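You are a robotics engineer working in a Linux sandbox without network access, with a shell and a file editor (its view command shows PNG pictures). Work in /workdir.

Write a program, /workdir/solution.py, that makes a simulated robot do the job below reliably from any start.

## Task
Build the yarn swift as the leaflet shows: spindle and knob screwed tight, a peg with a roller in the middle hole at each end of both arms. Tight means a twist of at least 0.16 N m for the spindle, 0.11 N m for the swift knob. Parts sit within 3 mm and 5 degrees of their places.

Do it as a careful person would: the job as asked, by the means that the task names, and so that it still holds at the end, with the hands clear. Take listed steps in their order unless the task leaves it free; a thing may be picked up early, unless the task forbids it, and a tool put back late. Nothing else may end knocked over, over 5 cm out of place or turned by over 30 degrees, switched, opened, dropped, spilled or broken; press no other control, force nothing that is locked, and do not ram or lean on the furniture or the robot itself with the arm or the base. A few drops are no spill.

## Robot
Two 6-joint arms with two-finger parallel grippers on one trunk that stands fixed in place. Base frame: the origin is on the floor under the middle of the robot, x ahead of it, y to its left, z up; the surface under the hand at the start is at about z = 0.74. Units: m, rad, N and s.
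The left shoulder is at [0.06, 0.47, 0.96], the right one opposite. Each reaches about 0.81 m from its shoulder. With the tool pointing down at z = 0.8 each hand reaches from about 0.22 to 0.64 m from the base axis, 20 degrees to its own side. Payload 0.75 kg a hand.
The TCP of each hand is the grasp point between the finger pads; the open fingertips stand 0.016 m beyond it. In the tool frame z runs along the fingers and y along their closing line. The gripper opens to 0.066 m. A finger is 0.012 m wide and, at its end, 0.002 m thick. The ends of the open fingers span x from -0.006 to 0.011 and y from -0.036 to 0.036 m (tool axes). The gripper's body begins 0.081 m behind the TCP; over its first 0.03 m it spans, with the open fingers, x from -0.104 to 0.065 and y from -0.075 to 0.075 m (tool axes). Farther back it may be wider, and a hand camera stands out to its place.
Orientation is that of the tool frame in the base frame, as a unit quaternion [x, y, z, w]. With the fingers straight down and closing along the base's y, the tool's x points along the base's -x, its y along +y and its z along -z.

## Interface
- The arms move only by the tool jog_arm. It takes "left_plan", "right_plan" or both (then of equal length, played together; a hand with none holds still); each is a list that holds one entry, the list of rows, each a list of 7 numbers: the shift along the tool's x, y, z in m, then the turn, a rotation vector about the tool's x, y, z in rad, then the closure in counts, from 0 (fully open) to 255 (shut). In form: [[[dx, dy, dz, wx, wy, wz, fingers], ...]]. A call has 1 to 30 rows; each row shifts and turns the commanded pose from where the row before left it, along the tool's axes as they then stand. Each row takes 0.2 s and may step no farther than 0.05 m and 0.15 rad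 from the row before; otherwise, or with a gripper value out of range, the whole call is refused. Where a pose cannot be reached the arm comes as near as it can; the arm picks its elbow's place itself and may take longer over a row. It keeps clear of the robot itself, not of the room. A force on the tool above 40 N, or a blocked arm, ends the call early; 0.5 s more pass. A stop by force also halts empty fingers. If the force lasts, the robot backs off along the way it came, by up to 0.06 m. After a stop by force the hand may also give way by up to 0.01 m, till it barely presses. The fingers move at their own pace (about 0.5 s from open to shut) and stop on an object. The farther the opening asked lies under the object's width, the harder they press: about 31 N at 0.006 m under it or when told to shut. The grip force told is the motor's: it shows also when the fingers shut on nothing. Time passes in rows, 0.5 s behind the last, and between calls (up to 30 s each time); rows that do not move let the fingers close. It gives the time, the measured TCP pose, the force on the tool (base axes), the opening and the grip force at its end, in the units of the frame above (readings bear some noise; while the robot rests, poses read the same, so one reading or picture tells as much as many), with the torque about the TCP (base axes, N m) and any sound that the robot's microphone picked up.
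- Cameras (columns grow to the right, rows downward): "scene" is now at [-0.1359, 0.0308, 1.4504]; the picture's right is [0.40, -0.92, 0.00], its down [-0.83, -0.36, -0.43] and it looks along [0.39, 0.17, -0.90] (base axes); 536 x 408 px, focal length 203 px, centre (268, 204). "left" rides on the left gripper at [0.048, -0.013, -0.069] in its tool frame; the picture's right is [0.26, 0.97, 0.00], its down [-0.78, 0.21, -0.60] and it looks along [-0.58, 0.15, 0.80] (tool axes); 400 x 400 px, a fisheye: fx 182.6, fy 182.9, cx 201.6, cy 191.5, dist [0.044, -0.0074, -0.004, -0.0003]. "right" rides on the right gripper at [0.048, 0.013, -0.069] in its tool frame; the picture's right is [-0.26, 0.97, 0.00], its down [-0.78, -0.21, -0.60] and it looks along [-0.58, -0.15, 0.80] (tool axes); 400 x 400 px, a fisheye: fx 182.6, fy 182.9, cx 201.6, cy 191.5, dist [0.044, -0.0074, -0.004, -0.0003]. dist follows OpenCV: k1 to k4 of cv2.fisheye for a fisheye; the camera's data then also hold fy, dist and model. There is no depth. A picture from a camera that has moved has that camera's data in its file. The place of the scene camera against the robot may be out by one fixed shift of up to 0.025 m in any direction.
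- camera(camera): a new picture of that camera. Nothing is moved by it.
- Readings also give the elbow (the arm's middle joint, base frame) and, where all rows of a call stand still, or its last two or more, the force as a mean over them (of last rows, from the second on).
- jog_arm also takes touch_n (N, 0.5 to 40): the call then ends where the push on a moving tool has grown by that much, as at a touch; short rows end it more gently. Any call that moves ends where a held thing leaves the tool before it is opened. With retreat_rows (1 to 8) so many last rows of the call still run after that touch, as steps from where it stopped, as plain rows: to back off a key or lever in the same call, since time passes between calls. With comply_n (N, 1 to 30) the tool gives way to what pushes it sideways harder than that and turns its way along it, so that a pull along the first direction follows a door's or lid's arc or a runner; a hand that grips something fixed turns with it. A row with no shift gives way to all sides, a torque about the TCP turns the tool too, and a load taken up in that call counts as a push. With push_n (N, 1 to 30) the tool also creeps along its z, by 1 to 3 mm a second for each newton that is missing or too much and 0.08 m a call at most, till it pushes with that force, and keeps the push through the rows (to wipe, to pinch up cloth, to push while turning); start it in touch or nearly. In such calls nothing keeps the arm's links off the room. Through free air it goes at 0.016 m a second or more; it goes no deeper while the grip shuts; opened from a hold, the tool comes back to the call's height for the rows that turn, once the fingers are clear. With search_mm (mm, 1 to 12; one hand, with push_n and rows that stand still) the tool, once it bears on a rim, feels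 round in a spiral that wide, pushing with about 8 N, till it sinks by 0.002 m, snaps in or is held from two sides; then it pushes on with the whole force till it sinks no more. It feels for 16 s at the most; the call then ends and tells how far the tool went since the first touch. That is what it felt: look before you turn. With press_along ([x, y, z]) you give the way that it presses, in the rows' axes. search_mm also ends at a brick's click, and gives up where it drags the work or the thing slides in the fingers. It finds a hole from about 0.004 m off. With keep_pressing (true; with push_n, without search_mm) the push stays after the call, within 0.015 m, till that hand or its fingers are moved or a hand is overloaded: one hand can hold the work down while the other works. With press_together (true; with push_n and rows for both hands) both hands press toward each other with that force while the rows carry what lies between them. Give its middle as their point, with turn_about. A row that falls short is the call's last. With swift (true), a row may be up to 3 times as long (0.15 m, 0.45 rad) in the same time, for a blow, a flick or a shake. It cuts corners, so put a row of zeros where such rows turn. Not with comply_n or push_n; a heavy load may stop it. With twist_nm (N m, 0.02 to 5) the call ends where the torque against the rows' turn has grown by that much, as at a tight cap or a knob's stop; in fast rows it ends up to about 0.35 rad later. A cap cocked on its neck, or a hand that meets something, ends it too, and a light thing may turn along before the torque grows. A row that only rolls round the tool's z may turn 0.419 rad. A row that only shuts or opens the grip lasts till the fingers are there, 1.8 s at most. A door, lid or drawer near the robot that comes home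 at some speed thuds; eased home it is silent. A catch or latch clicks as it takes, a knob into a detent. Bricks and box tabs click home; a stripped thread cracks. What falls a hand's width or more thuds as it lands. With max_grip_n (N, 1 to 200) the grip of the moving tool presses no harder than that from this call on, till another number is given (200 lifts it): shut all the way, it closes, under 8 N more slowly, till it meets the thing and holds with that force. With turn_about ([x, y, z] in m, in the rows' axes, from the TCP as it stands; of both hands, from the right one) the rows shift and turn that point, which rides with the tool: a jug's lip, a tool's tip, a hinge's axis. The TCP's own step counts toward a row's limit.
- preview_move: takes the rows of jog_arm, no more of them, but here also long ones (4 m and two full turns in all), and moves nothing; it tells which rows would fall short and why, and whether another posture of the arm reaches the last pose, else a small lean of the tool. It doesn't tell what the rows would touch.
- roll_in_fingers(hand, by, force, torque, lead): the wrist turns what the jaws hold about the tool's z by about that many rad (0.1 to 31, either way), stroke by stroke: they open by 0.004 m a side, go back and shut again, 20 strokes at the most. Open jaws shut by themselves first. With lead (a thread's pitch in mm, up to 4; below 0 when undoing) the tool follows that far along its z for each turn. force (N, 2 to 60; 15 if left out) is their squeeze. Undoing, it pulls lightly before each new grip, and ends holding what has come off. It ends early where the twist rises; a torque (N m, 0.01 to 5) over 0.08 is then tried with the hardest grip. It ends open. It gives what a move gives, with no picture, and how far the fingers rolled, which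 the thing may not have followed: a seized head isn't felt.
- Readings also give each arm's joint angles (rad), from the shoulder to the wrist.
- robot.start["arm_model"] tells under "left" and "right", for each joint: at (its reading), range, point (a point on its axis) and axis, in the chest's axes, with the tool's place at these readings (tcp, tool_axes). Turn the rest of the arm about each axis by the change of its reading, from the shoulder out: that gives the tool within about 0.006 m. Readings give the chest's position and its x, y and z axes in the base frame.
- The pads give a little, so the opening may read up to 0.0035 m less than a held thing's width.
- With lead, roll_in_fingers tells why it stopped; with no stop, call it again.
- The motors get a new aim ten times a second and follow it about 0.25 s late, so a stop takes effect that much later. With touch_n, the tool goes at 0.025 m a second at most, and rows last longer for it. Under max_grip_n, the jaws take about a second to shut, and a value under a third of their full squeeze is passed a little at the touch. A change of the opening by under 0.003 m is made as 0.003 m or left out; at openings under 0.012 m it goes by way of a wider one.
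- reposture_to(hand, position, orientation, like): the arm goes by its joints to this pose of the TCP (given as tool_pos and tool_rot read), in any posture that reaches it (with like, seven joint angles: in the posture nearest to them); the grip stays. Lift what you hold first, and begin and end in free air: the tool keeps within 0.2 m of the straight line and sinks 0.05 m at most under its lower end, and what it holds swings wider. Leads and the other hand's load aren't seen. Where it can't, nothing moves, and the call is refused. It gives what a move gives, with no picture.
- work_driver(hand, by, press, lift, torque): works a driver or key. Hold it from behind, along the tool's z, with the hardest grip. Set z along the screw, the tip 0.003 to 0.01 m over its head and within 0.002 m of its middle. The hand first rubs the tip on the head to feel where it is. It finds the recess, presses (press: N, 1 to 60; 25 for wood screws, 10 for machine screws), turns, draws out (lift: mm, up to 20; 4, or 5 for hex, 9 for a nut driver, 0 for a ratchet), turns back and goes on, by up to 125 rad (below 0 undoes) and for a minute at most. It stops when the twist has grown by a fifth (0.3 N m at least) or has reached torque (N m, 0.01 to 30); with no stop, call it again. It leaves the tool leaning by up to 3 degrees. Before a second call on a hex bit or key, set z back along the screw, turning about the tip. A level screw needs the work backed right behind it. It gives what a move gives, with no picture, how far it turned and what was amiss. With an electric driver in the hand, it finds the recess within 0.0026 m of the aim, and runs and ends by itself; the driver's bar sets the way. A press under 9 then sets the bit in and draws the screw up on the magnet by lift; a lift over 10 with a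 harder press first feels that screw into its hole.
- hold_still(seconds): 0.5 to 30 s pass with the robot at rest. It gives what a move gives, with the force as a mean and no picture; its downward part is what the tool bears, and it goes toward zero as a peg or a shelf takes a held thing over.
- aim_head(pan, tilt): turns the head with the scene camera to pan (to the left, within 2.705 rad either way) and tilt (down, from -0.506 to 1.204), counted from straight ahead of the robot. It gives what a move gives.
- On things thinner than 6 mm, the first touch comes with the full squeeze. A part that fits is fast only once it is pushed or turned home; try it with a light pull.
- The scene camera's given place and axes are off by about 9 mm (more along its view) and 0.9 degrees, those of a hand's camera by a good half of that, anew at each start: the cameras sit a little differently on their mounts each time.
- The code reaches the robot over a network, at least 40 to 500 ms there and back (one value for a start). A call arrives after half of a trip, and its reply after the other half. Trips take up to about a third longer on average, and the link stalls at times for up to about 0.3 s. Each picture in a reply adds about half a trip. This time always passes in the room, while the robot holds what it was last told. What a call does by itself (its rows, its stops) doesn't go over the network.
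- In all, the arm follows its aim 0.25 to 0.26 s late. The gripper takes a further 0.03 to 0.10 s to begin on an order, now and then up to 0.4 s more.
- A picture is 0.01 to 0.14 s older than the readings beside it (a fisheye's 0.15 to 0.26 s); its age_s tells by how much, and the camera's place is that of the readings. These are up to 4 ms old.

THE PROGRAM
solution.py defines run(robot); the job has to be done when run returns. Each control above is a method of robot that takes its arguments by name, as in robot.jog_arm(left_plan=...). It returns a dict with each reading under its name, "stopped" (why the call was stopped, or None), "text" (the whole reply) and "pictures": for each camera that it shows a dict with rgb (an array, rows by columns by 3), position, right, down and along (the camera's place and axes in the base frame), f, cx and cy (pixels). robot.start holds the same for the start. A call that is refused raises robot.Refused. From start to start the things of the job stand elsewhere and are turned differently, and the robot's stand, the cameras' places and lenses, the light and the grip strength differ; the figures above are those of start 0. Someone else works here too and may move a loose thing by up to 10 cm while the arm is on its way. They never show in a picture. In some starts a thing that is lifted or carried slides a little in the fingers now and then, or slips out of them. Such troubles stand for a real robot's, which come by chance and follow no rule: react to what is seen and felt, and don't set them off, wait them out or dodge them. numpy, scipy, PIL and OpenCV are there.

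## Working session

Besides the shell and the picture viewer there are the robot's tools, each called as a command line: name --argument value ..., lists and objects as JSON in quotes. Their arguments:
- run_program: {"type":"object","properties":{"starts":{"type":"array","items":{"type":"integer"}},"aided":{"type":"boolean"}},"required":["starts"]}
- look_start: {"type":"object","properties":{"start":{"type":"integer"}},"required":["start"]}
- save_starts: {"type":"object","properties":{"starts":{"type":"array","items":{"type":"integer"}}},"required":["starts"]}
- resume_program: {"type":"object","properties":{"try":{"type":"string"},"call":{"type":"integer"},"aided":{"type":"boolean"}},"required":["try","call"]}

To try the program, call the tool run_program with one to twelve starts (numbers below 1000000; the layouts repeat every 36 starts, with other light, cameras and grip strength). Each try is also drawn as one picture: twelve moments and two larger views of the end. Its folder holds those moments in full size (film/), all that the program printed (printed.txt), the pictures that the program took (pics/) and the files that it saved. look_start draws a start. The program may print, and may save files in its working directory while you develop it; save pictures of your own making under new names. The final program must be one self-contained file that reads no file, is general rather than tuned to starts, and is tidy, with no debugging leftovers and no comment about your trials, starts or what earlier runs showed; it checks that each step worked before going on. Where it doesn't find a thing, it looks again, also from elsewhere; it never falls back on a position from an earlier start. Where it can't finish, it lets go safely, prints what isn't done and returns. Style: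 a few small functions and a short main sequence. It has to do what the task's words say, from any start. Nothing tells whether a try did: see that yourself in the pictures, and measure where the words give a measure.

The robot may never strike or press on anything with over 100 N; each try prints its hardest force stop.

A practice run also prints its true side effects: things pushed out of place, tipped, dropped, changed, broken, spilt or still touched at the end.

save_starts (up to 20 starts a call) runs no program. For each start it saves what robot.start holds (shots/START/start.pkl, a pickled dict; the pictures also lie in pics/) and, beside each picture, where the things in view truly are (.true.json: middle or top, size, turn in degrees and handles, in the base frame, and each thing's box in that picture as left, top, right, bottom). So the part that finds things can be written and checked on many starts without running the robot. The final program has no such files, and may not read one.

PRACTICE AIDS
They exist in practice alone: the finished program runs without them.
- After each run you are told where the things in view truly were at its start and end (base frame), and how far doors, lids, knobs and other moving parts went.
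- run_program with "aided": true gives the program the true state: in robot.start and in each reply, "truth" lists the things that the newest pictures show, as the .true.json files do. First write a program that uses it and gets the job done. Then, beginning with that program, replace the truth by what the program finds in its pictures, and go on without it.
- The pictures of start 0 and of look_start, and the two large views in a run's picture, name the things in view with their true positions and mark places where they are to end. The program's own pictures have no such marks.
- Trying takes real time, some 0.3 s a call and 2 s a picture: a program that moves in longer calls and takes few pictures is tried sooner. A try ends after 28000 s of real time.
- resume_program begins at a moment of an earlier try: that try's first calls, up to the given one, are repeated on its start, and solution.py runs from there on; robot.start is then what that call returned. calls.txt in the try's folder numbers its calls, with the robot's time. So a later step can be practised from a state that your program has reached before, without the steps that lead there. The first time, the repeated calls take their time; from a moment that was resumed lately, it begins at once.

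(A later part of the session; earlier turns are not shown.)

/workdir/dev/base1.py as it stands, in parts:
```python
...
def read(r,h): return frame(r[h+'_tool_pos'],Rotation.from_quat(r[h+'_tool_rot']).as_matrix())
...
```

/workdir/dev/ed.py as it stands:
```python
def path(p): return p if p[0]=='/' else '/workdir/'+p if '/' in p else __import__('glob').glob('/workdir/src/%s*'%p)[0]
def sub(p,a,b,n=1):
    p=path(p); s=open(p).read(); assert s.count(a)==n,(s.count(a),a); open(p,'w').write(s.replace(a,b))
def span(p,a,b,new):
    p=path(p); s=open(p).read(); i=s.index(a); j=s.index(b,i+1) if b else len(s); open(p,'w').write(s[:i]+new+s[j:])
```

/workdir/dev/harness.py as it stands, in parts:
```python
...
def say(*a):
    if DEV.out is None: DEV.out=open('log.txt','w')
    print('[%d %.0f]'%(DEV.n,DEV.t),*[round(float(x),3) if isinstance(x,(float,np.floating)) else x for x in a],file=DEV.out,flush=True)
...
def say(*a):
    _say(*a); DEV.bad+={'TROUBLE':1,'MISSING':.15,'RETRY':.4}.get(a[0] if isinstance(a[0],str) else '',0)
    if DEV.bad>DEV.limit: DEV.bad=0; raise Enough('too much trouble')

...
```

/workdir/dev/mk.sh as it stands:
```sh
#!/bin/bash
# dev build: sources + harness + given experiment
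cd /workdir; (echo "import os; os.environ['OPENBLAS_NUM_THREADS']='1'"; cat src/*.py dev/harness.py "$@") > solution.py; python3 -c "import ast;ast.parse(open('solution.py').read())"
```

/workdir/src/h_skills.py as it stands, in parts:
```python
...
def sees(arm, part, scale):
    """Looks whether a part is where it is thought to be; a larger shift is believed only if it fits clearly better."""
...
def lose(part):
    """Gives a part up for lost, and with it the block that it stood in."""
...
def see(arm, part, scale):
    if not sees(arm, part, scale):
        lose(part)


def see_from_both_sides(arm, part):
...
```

View /workdir/view/m79123.png

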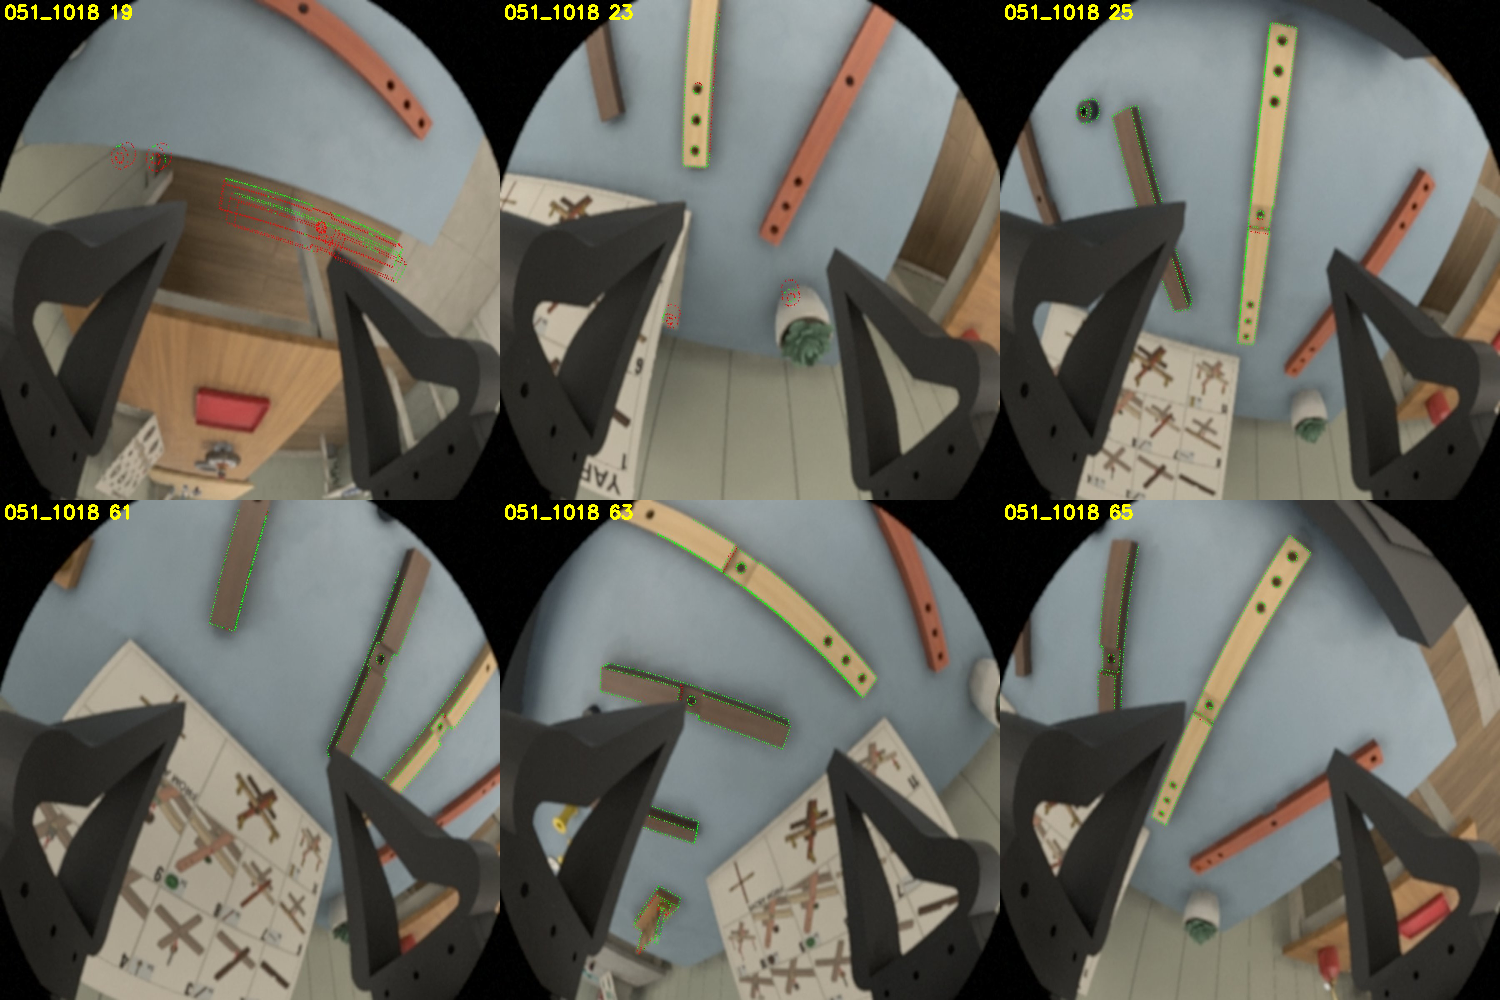

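```bash
cd /workdir && python3 - <<'E'
exec(open('dev/ed.py').read())
sub('h_','''    if not sees(arm, part, scale):
        lose(part)
''','''    if not sees(arm, part, scale):
        lose(part)
    if part.found < .6: say('WEAK', part.kind, part.shown, part.found, __import__('sys')._getframe(1).f_code.co_name, getattr(part.parent, 'kind', part.parent and 'held'))  #dev
''')
E
cat > dev/rep.sh <<'E'
#!/bin/bash
cd /workdir; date; W=600 python3 dev/sm.py $1 | sed -E 's/ [0-9]+:W[0-9./-]+//g; s/ [0-9]+:P-?[01]\.[0-9]*//g; s/ [0-9]+:\|(SURVEY|CROSS|PEGS|ARMS|ROLLERS)/|/g; s/ [0-9]+:ns (spindle|peg)(\*[0-9])?//g'
grep -h "WEAK" runs/0$1_*/log.txt | awk '{k=$4" "$5" "$8" "$9" "$10; if($4=="spindle"){k=$4" "$7" "$8" "$9; v=$6}else v=$7; a[k]=a[k]" "substr(v,2,3)} END{for(k in a) print k":"substr(a[k],1,100)}' | sort
grep -h CAMERA runs/0$1_*/log.txt | tr -d '[],' | awk '{printf "%s ",$6}'; echo
E
chmod +x dev/rep.sh; bash dev/mk.sh
```

```text
(no output)
```

run_program --starts '[1018,2017,2020,2022,2023,2024,2025,2027]' --aided true

```text
start 1018: the program ran to its end; ended at 2639 s after 1292 calls; force stops 0; side effects: none; picture: runs/052_start1018/film.png
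truly, at the start (base frame, m): swift base middle [0.43, 0.343, 0.75], turned -158.0 degrees; cross foot middle [0.42, 0.131, 0.75], turned -158.0 degrees; riser sleeve middle [0.309, 0.235, 0.75], turned -125.0 degrees; thrust washer middle [0.273, -0.227, 0.744], turned -27.0 degrees; pale arm middle [0.395, 0.487, 0.75], turned 7.0 degrees; red arm middle [0.462, 0.663, 0.75], turned -14.0 degrees; top washer middle [0.423, -0.079, 0.744], turned -35.0 degrees; wooden peg middle [0.582, -0.091, 0.786], turned -88.0 degrees; yarn roller middle [0.307, 0.031, 0.765], turned 167.0 degrees; wooden peg middle [0.584, -0.136, 0.786], turned -88.0 degrees; yarn roller middle [0.327, -0.083, 0.765], turned -99.0 degrees; wooden peg middle [0.585, -0.181, 0.786], turned -88.0 degrees; yarn roller middle [0.383, -0.164, 0.765], turned -87.0 degrees; wooden peg middle [0.586, -0.226, 0.786], turned -88.0 degrees; yarn roller middle [0.378, -0.24, 0.765], turned -81.0 degrees; spindle middle [0.581, -0.046, 0.796], turned -88.0 degrees
truly, at the end (base frame, m): swift base middle [0.426, 0.202, 0.75], turned -156.0 degrees; cross foot middle [0.426, 0.202, 0.75], turned -66.0 degrees; thrust washer middle [0.426, 0.202, 0.8], turned 16.0 degrees; pale arm middle [0.426, 0.202, 0.814], turned 21.0 degrees; red arm middle [0.426, 0.202, 0.814], turned 110.0 degrees; yarn roller middle [0.285, 0.148, 0.849], turned 155.0 degrees; yarn roller middle [0.375, 0.343, 0.849], turned 166.0 degrees; wooden peg middle [0.565, 0.254, 0.851], turned 145.0 degrees; yarn roller middle [0.565, 0.254, 0.849], turned 59.0 degrees; wooden peg middle [0.375, 0.342, 0.851], turned -127.0 degrees; yarn roller middle [0.477, 0.061, 0.849], turned 78.0 degrees; swift knob middle [0.426, 0.202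, 0.844], turned -56.0 degrees; peg block middle [0.579, -0.141, 0.751], turned -88.0 degrees; succulent middle [0.743, 0.695, 0.792], turned -79.0 degrees

start 2017: the program ran to its end; ended at 2066 s after 1317 calls; force stops 0; side effects: none; picture: runs/052_start2017/film.png
truly, at the start (base frame, m): swift base middle [0.378, 0.127, 0.75], turned -2.0 degrees; cross foot middle [0.529, 0.287, 0.75], turned 62.0 degrees; riser sleeve middle [0.421, -0.24, 0.75], turned -114.0 degrees; thrust washer middle [0.545, 0.031, 0.744], turned -179.0 degrees; pale arm middle [0.518, 0.518, 0.75], turned 2.0 degrees; red arm middle [0.455, 0.593, 0.75], turned -3.0 degrees; top washer middle [0.323, -0.176, 0.744], turned 158.0 degrees; wooden peg middle [0.565, -0.145, 0.786], turned -85.0 degrees; yarn roller middle [0.401, 0.004, 0.765], turned -3.0 degrees; wooden peg middle [0.569, -0.19, 0.786], turned -85.0 degrees; yarn roller middle [0.474, -0.016, 0.765], turned 18.0 degrees; wooden peg middle [0.573, -0.235, 0.786], turned -85.0 degrees; yarn roller middle [0.281, -0.121, 0.765], turned -85.0 degrees; wooden peg middle [0.577, -0.28, 0.786], turned -85.0 degrees; yarn roller middle [0.492, -0.111, 0.765], turned -73.0 degrees; spindle middle [0.556, 0.039, 0.753], turned 168.0 degrees
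truly, at the end (base frame, m): swift base middle [0.39, 0.176, 0.75], turned -120.0 degrees; cross foot middle [0.39, 0.176, 0.75], turned 151.0 degrees; pale arm middle [0.39, 0.176, 0.814], turned -120.0 degrees; red arm middle [0.39, 0.176, 0.814], turned -31.0 degrees; wooden peg middle [0.314, 0.047, 0.851], turned -28.0 degrees; yarn roller middle [0.314, 0.047, 0.849], turned -48.0 degrees; yarn roller middle [0.519, 0.098, 0.849], turned 112.0 degrees; yarn roller middle [0.262, 0.255, 0.849], turned 152.0 degrees; wooden peg middle [0.262, 0.254, 0.851], turned -118.0 degrees; yarn roller middle [0.466, 0.305, 0.849], turned 144.0 degrees; swift knob middle [0.39, 0.176, 0.844], turned -71.0 degrees; peg block middle [0.562, -0.189, 0.751], turned -86.0 degrees

start 2020: the program ran to its end; ended at 2300 s after 1249 calls; force stops 0; side effects: none; picture: runs/052_start2020/film.png
truly, at the start (base frame, m): swift base middle [0.51, 0.313, 0.75], turned -119.0 degrees; cross foot middle [0.333, 0.541, 0.75], turned -176.0 degrees; riser sleeve middle [0.358, 0.385, 0.75], turned -13.0 degrees; thrust washer middle [0.34, 0.268, 0.744], turned 106.0 degrees; pale arm middle [0.401, 0.681, 0.75], turned 9.0 degrees; red arm middle [0.358, 0.84, 0.75], turned 163.0 degrees; top washer middle [0.283, -0.146, 0.744], turned 71.0 degrees; wooden peg middle [0.485, 0.063, 0.786], turned -81.0 degrees; yarn roller middle [0.301, 0.103, 0.765], turned -101.0 degrees; wooden peg middle [0.492, 0.018, 0.786], turned -81.0 degrees; yarn roller middle [0.394, 0.158, 0.765], turned -99.0 degrees; wooden peg middle [0.499, -0.026, 0.786], turned -81.0 degrees; yarn roller middle [0.324, -0.01, 0.765], turned -68.0 degrees; wooden peg middle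 [0.506, -0.07, 0.786], turned -81.0 degrees; yarn roller middle [0.407, -0.05, 0.765], turned -113.0 degrees; spindle middle [0.612, 0.119, 0.751], turned -68.0 degrees
truly, at the end (base frame, m): swift base middle [0.399, 0.281, 0.75], turned -127.0 degrees; cross foot middle [0.399, 0.281, 0.75], turned 144.0 degrees; thrust washer middle [0.399, 0.281, 0.8], turned 93.0 degrees; pale arm middle [0.399, 0.281, 0.814], turned 50.0 degrees; red arm middle [0.399, 0.281, 0.814], turned 139.0 degrees; top washer middle [0.399, 0.281, 0.828], turned -26.0 degrees; wooden peg middle [0.303, 0.165, 0.851], turned -87.0 degrees; yarn roller middle [0.513, 0.182, 0.849], turned 56.0 degrees; yarn roller middle [0.304, 0.166, 0.849], turned -64.0 degrees; yarn roller middle [0.286, 0.379, 0.849], turned -167.0 degrees; yarn roller middle [0.496, 0.396, 0.849], turned 75.0 degrees; spindle middle [0.399, 0.281, 0.794], turned 125.0 degrees; swift knob middle [0.399, 0.281, 0.844], turned 137.0 degrees; peg block middle [0.49, 0.018, 0.751], turned -83.0 degrees

start 2022: the program ran to its end; ended at 2347 s after 1246 calls; force stops 0; side effects: none; picture: runs/052_start2022/film.png
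truly, at the start (base frame, m): swift base middle [0.451, 0.187, 0.75], turned 179.0 degrees; cross foot middle [0.4, 0.39, 0.75], turned 159.0 degrees; riser sleeve middle [0.26, 0.1, 0.75], turned -47.0 degrees; thrust washer middle [0.386, 0.257, 0.744], turned -148.0 degrees; pale arm middle [0.417, 0.596, 0.75], turned 2.0 degrees; red arm middle [0.356, 0.738, 0.75], turned 0.0 degrees; top washer middle [0.375, -0.252, 0.744], turned -104.0 degrees; wooden peg middle [0.495, -0.016, 0.786], turned -54.0 degrees; yarn roller middle [0.227, 0.001, 0.765], turned -3.0 degrees; wooden peg middle [0.521, -0.052, 0.786], turned -54.0 degrees; yarn roller middle [0.35, 0.012, 0.765], turned -100.0 degrees; wooden peg middle [0.547, -0.089, 0.786], turned -54.0 degrees; yarn roller middle [0.318, -0.057, 0.765], turned -51.0 degrees; wooden peg middle [0.573, -0.125, 0.786], turned -54.0 degrees; yarn roller middle [0.238, -0.089, 0.765], turned -90.0 degrees; spindle middle [0.503, 0.054, 0.751], turned 34.0 degrees
truly, at the end (base frame, m): swift base middle [0.399, 0.2, 0.75], turned 55.0 degrees; cross foot middle [0.399, 0.2, 0.75], turned 146.0 degrees; thrust washer middle [0.399, 0.201, 0.8], turned -169.0 degrees; pale arm middle [0.399, 0.201, 0.814], turned -127.0 degrees; red arm middle [0.399, 0.201, 0.814], turned -39.0 degrees; wooden peg middle [0.307, 0.081, 0.851], turned -30.0 degrees; yarn roller middle [0.516, 0.106, 0.849], turned 153.0 degrees; yarn roller middle [0.286, 0.073, 0.765], turned -101.0 degrees; wooden peg middle [0.491, 0.321, 0.851], turned 154.0 degrees; yarn roller middle [0.281, 0.295, 0.849], turned -122.0 degrees; yarn roller middle [0.491, 0.321, 0.849], turned 120.0 degrees; swift knob middle [0.399, 0.2, 0.844],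 turned 26.0 degrees; yarn swift leaflet middle [0.704, 0.349, 0.873], turned -84.0 degrees; peg block middle [0.517, -0.055, 0.751], turned -55.0 degrees
FAILED no hand can get the yarn roller to its place

start 2023: the program ran to its end; ended at 2195 s after 1245 calls; force stops 0; side effects: none; picture: runs/052_start2023/film.png
truly, at the start (base frame, m): swift base middle [0.578, 0.231, 0.75], turned -177.0 degrees; cross foot middle [0.561, 0.431, 0.75], turned -166.0 degrees; riser sleeve middle [0.294, -0.087, 0.75], turned 81.0 degrees; thrust washer middle [0.396, -0.009, 0.744], turned 87.0 degrees; pale arm middle [0.601, 0.584, 0.75], turned -5.0 degrees; red arm middle [0.543, 0.684, 0.75], turned -5.0 degrees; top washer middle [0.462, 0.03, 0.744], turned -128.0 degrees; wooden peg middle [0.549, -0.075, 0.786], turned -109.0 degrees; yarn roller middle [0.536, 0.133, 0.765], turned -127.0 degrees; wooden peg middle [0.534, -0.117, 0.786], turned -109.0 degrees; yarn roller middle [0.571, 0.05, 0.765], turned -63.0 degrees; wooden peg middle [0.518, -0.16, 0.786], turned -109.0 degrees; yarn roller middle [0.433, -0.096, 0.765], turned -88.0 degrees; wooden peg middle [0.503, -0.202, 0.786], turned -109.0 degrees; yarn roller middle [0.355, -0.106, 0.765], turned -64.0 degrees; spindle middle [0.564, -0.032, 0.796], turned -109.0 degrees
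truly, at the end (base frame, m): swift base middle [0.4, 0.149, 0.75], turned -121.0 degrees; cross foot middle [0.4, 0.148, 0.75], turned 150.0 degrees; pale arm middle [0.4, 0.149, 0.814], turned -122.0 degrees; red arm middle [0.4, 0.149, 0.814], turned 148.0 degrees; wooden peg middle [0.32, 0.021, 0.851], turned -77.0 degrees; yarn roller middle [0.32, 0.021, 0.849], turned -131.0 degrees; wooden peg middle [0.526, 0.068, 0.851], turned 14.0 degrees; yarn roller middle [0.274, 0.229, 0.849], turned -144.0 degrees; yarn roller middle [0.479, 0.276, 0.849], turned 125.0 degrees; yarn roller middle [0.526, 0.068, 0.849], turned 35.0 degrees; spindle middle [0.4, 0.149, 0.794], turned -30.0 degrees; swift knob middle [0.4, 0.149, 0.844], turned -179.0 degrees; peg block middle [0.529, -0.122, 0.751], turned -110.0 degrees

start 2024: the program ran to its end; ended at 2144 s after 1309 calls; force stops 0; side effects: none; picture: runs/052_start2024/film.png
truly, at the start (base frame, m): swift base middle [0.343, 0.38, 0.75], turned 174.0 degrees; cross foot middle [0.405, 0.516, 0.75], turned -162.0 degrees; riser sleeve middle [0.542, 0.232, 0.75], turned -8.0 degrees; thrust washer middle [0.431, -0.204, 0.744], turned 17.0 degrees; pale arm middle [0.382, 0.652, 0.75], turned -2.0 degrees; red arm middle [0.398, 0.823, 0.75], turned -13.0 degrees; top washer middle [0.354, 0.154, 0.744], turned -66.0 degrees; wooden peg middle [0.434, 0.043, 0.786], turned -86.0 degrees; yarn roller middle [0.39, 0.238, 0.765], turned 32.0 degrees; wooden peg middle [0.437, -0.001, 0.786], turned -86.0 degrees; yarn roller middle [0.459, 0.151, 0.765], turned -99.0 degrees; wooden peg middle [0.441, -0.046, 0.786], turned -86.0 degrees; yarn roller middle [0.333, 0.062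, 0.765], turned -90.0 degrees; wooden peg middle [0.444, -0.091, 0.786], turned -86.0 degrees; yarn roller middle [0.279, -0.123, 0.765], turned -76.0 degrees; spindle middle [0.537, 0.129, 0.751], turned 147.0 degrees
truly, at the end (base frame, m): swift base middle [0.397, 0.282, 0.75], turned -147.0 degrees; cross foot middle [0.397, 0.282, 0.75], turned 124.0 degrees; pale arm middle [0.397, 0.282, 0.814], turned 33.0 degrees; red arm middle [0.397, 0.282, 0.814], turned -58.0 degrees; yarn roller middle [0.523, 0.363, 0.849], turned 172.0 degrees; yarn roller middle [0.476, 0.153, 0.849], turned -22.0 degrees; wooden peg middle [0.523, 0.363, 0.851], turned 91.0 degrees; yarn roller middle [0.271, 0.2, 0.849], turned -82.0 degrees; yarn roller middle [0.319, 0.41, 0.849], turned -150.0 degrees; swift knob middle [0.397, 0.282, 0.844], turned 84.0 degrees; yarn swift leaflet middle [0.702, 0.412, 0.873], turned -94.0 degrees; peg block middle [0.437, -0.001, 0.751], turned -86.0 degrees

start 2025: the program ran to its end; ended at 1160 s after 598 calls; force stops 0; side effects: none; picture: runs/052_start2025/film.png
truly, at the start (base frame, m): swift base middle [0.369, 0.156, 0.75], turned 104.0 degrees; cross foot middle [0.498, 0.216, 0.75], turned 84.0 degrees; riser sleeve middle [0.275, -0.249, 0.75], turned -178.0 degrees; thrust washer middle [0.338, -0.2, 0.744], turned -49.0 degrees; pale arm middle [0.566, 0.436, 0.75], turned -1.0 degrees; red arm middle [0.509, 0.607, 0.75], turned -174.0 degrees; top washer middle [0.675, -0.198, 0.744], turned -23.0 degrees; wooden peg middle [0.531, -0.113, 0.786], turned -90.0 degrees; yarn roller middle [0.381, -0.035, 0.765], turned -157.0 degrees; wooden peg middle [0.531, -0.158, 0.786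], turned -90.0 degrees; yarn roller middle [0.515, -0.008, 0.765], turned -84.0 degrees; wooden peg middle [0.531, -0.203, 0.786], turned -90.0 degrees; yarn roller middle [0.422, -0.203, 0.765], turned -109.0 degrees; wooden peg middle [0.531, -0.248, 0.786], turned -90.0 degrees; yarn roller middle [0.456, -0.297, 0.765], turned -65.0 degrees; spindle middle [0.532, -0.068, 0.796], turned -90.0 degrees
truly, at the end (base frame, m): swift base middle [0.398, 0.167, 0.75], turned 74.0 degrees; cross foot middle [0.398, 0.168, 0.75], turned 164.0 degrees; thrust washer middle [0.399, 0.167, 0.8], turned -20.0 degrees; pale arm middle [0.399, 0.169, 0.836], turned -105.0 degrees; red arm middle [0.509, 0.607, 0.75], turned -174.0 degrees; top washer middle [0.277, -0.047, 0.744], turned 52.0 degrees; yarn roller middle [0.381, -0.035, 0.765], turned -157.0 degrees; wooden peg middle [0.53, -0.204, 0.786], turned -90.0 degrees; yarn roller middle [0.422, -0.203, 0.765], turned -109.0 degrees; wooden peg middle [0.531, -0.249, 0.786], turned -90.0 degrees; yarn roller middle [0.456, -0.297, 0.765], turned -65.0 degrees; spindle middle [0.398, 0.167, 0.794], turned -28.0 degrees; swift knob middle [0.277, 0.027, 0.75], turned -38.0 degrees; peg block middle [0.53, -0.159, 0.751], turned -90.0 degrees; yarn swift leaflet middle [0.573, -0.071, 0.824], turned -56.0 degrees
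FAILED the wooden peg is not to be found

start 2027: the program ran to its end; ended at 1791 s after 1015 calls; force stops 0; side effects: swift knob is still touched; picture: runs/052_start2027/film.png
truly, at the start (base frame, m): swift base middle [0.347, 0.254, 0.75], turned 107.0 degrees; cross foot middle [0.559, 0.165, 0.75], turned -112.0 degrees; riser sleeve middle [0.469, -0.039, 0.75], turned 155.0 degrees; thrust washer middle [0.425, -0.285, 0.744], turned -77.0 degrees; pale arm middle [0.424, 0.47, 0.75], turned -2.0 degrees; red arm middle [0.531, 0.566, 0.75], turned 8.0 degrees; top washer middle [0.458, 0.028, 0.744], turned -44.0 degrees; wooden peg middle [0.574, -0.071, 0.786], turned -106.0 degrees; yarn roller middle [0.323, 0.045, 0.765], turned -92.0 degrees; wooden peg middle [0.561, -0.114, 0.786], turned -106.0 degrees; yarn roller middle [0.384, -0.159, 0.765], turned -111.0 degrees; wooden peg middle [0.549, -0.157, 0.786], turned -106.0 degrees; yarn roller middle [0.261, -0.141, 0.765], turned -79.0 degrees; wooden peg middle [0.537, -0.201, 0.786], turned -106.0 degrees; yarn roller middle [0.359, -0.219, 0.765], turned -124.0 degrees; spindle middle [0.586, -0.028, 0.796], turned -106.0 degrees
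truly, at the end (base frame, m): swift base middle [0.413, 0.145, 0.75], turned 68.0 degrees; cross foot middle [0.413, 0.145, 0.75], turned 158.0 degrees; pale arm middle [0.414, 0.145, 0.814], turned -112.0 degrees; red arm middle [0.414, 0.145, 0.814], turned -22.0 degrees; top washer middle [0.414, 0.145, 0.828], turned -18.0 degrees; wooden peg middle [0.574, -0.069, 0.786], turned -106.0 degrees; yarn roller middle [0.323, 0.045, 0.765], turned -92.0 degrees; wooden peg middle [0.562, -0.112, 0.786], turned -106.0 degrees; yarn roller middle [0.384, -0.159, 0.765], turned -111.0 degrees; wooden peg middle [0.549, -0.156, 0.786], turned -106.0 degrees; yarn roller middle [0.261, -0.141, 0.765], turned -79.0 degrees; wooden peg middle [0.537, -0.199, 0.786], turned -106.0 degrees; yarn roller middle [0.359, -0.219, 0.765], turned -124.0 degrees; swift knob middle [0.413, 0.142, 0.855], turned -63.0 degrees; peg block middle [0.562, -0.112, 0.751], turned -106.0 degrees; yarn swift leaflet middle [0.764, 0.084, 0.873], turned -93.0 degrees
FAILED too much trouble
```

```bash
cd /workdir && ls runs | tail -12 && bash dev/rep.sh 52 2>&1 | cut -c1-220 | head -90
```

```text
050_start1042
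051_start1018
051_start1023
051_start1033
052_start1018
052_start2017
052_start2020
052_start2022
052_start2023
052_start2024
052_start2025
052_start2027
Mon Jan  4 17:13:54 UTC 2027
== 1018| 44:miss [red arm, knob]*11 67:miss [knob]*9| 113:ns foot 113:!foot lost 114:miss [foot] 142:stir2 148:|SPINDLE s*4 T0.24 T0.27| 556:|KNOB s*7 T0.19 T0.21|| 1079:shift roller 1091:shift roller 1097:ns roller 1097
== 2017|| 89:retry foot*3 122:|SPINDLE 145:miss [pale arm] s*5 T0.23*2| 556:miss [red arm] 621:|KNOB s*7 T0.23 T0.26| 920:P-6.8| 1317:FINISHED real 2932 t=2066
== 2020|| 116:stir2 121:|SPINDLE 121:miss [spindle] 164:shift spindle s*4 T0.26 T0.24| 569:|KNOB s*7 T0.23 T0.28|| 1249:FINISHED real 3290 t=2299
== 2022| 44:miss [spindle, roller]*4 52:miss [spindle]*7 67:miss [red arm, spindle] 69:miss [spindle]*6| 131:miss [foot] 171:shift foot 186:|SPINDLE 222:shift spindle*2 s*4 T0.28 T0.30| 474:miss [roller] 575:|KNOB s*8 T0
== 2023|| 95:retry foot*5 134:!foot does not go in 157:|SPINDLE s*4 T0.24 T0.26| 533:|KNOB s*7 T0.26 T0.42| 801:P-4.4| 1245:FINISHED real 3120 t=2194
== 2024| 44:miss [spindle]*2| 145:|SPINDLE s*4 T0.24 T0.28| 418:shift thrust 420:ns thrust 427:miss [roller]*7 574:|KNOB s*7 T0.30 T0.44|| 1309:FINISHED real 3086 t=2144
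== 2025|| 97:retry foot 116:|SPINDLE s*4 T0.29 T0.25| 366:!stopped in row 4 (right hand): held thin 370:miss [thrust] 439:shift knob 471:shift pale 471:miss [roller]*2 477:miss [peg block, roller]*3 483:miss [roller]*15 
== 2027|| 91:retry foot 115:|SPINDLE s*4 T0.15 T0.23 T0.25| 665:|KNOB 671:ns knob 671:!knob lost 672:miss [knob]*3 694:ns knob 705:shift knob 717:ns knob 719:shift knob*3 766:!knob lost 768:miss [knob] 801:shift knob*2 8
cross foot let_go swift base: .57
cross foot reach_for None : .59 .49 .57
riser sleeve let_go swift base: .58
riser sleeve line_up held : .59
swift base let_go None : .58
swift knob let_go None : .59 .50
swift knob let_go swift base: .56
swift knob line_up held : .55 .57 .53
swift knob reach_for None : .51 .46 .45
swift knob reach_for swift base: .53
thrust washer let_go None : .53
yarn roller let_go wooden peg: .59
yarn roller line_up held : .57 .55
0.79 0.76 0.85 0.88 0.92 0.92 0.86 0.91 0.92 0.84 0.97 0.89 0.93 0.87 0.93 0.91 
```

```bash
cd /workdir && wc -l src/*.py && cat dev/l && cat dev/mk.sh && cat dev/final.sh
```

```text
  106 src/a_geometry.py
  134 src/b_parts.py
  204 src/c_vision.py
  185 src/d_filter.py
  208 src/e_arm.py
  205 src/f_plan.py
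  163 src/g_find.py
  463 src/h_skills.py
  253 src/i_work.py
  111 src/j_main.py
 2032 total
#!/bin/bash
# l run start from to [grep -v pattern]
d=/workdir/runs/$(printf %03d $1)_start$2; awk -v a=$3 -v b=$4 '{n=substr($1,2)+0} n>=a&&n<=b' $d/log.txt | grep -v "wobble\|None stops so far\|reposture_to\|hold_still\|${5:-SEEN\|approach\|SPOT\|VOTES}" | sed 's/  */ /g; s/\[ /[/g' | cut -c1-${W:-200} | head -${H:-50}
#!/bin/bash
# dev build: sources + harness + given experiment
cd /workdir; (echo "import os; os.environ['OPENBLAS_NUM_THREADS']='1'"; cat src/*.py dev/harness.py "$@") > solution.py; python3 -c "import ast;ast.parse(open('solution.py').read())"
#!/bin/bash
# final build: sources without dev lines
cd /workdir; cat src/*.py | grep -v '#dev$' > solution.py; python3 -c "import ast;ast.parse(open('solution.py').read())"; grep -nE '\b(say|DEV|note|checkpoint|mm|near_truth)\(' solution.py; wc solution.py
```

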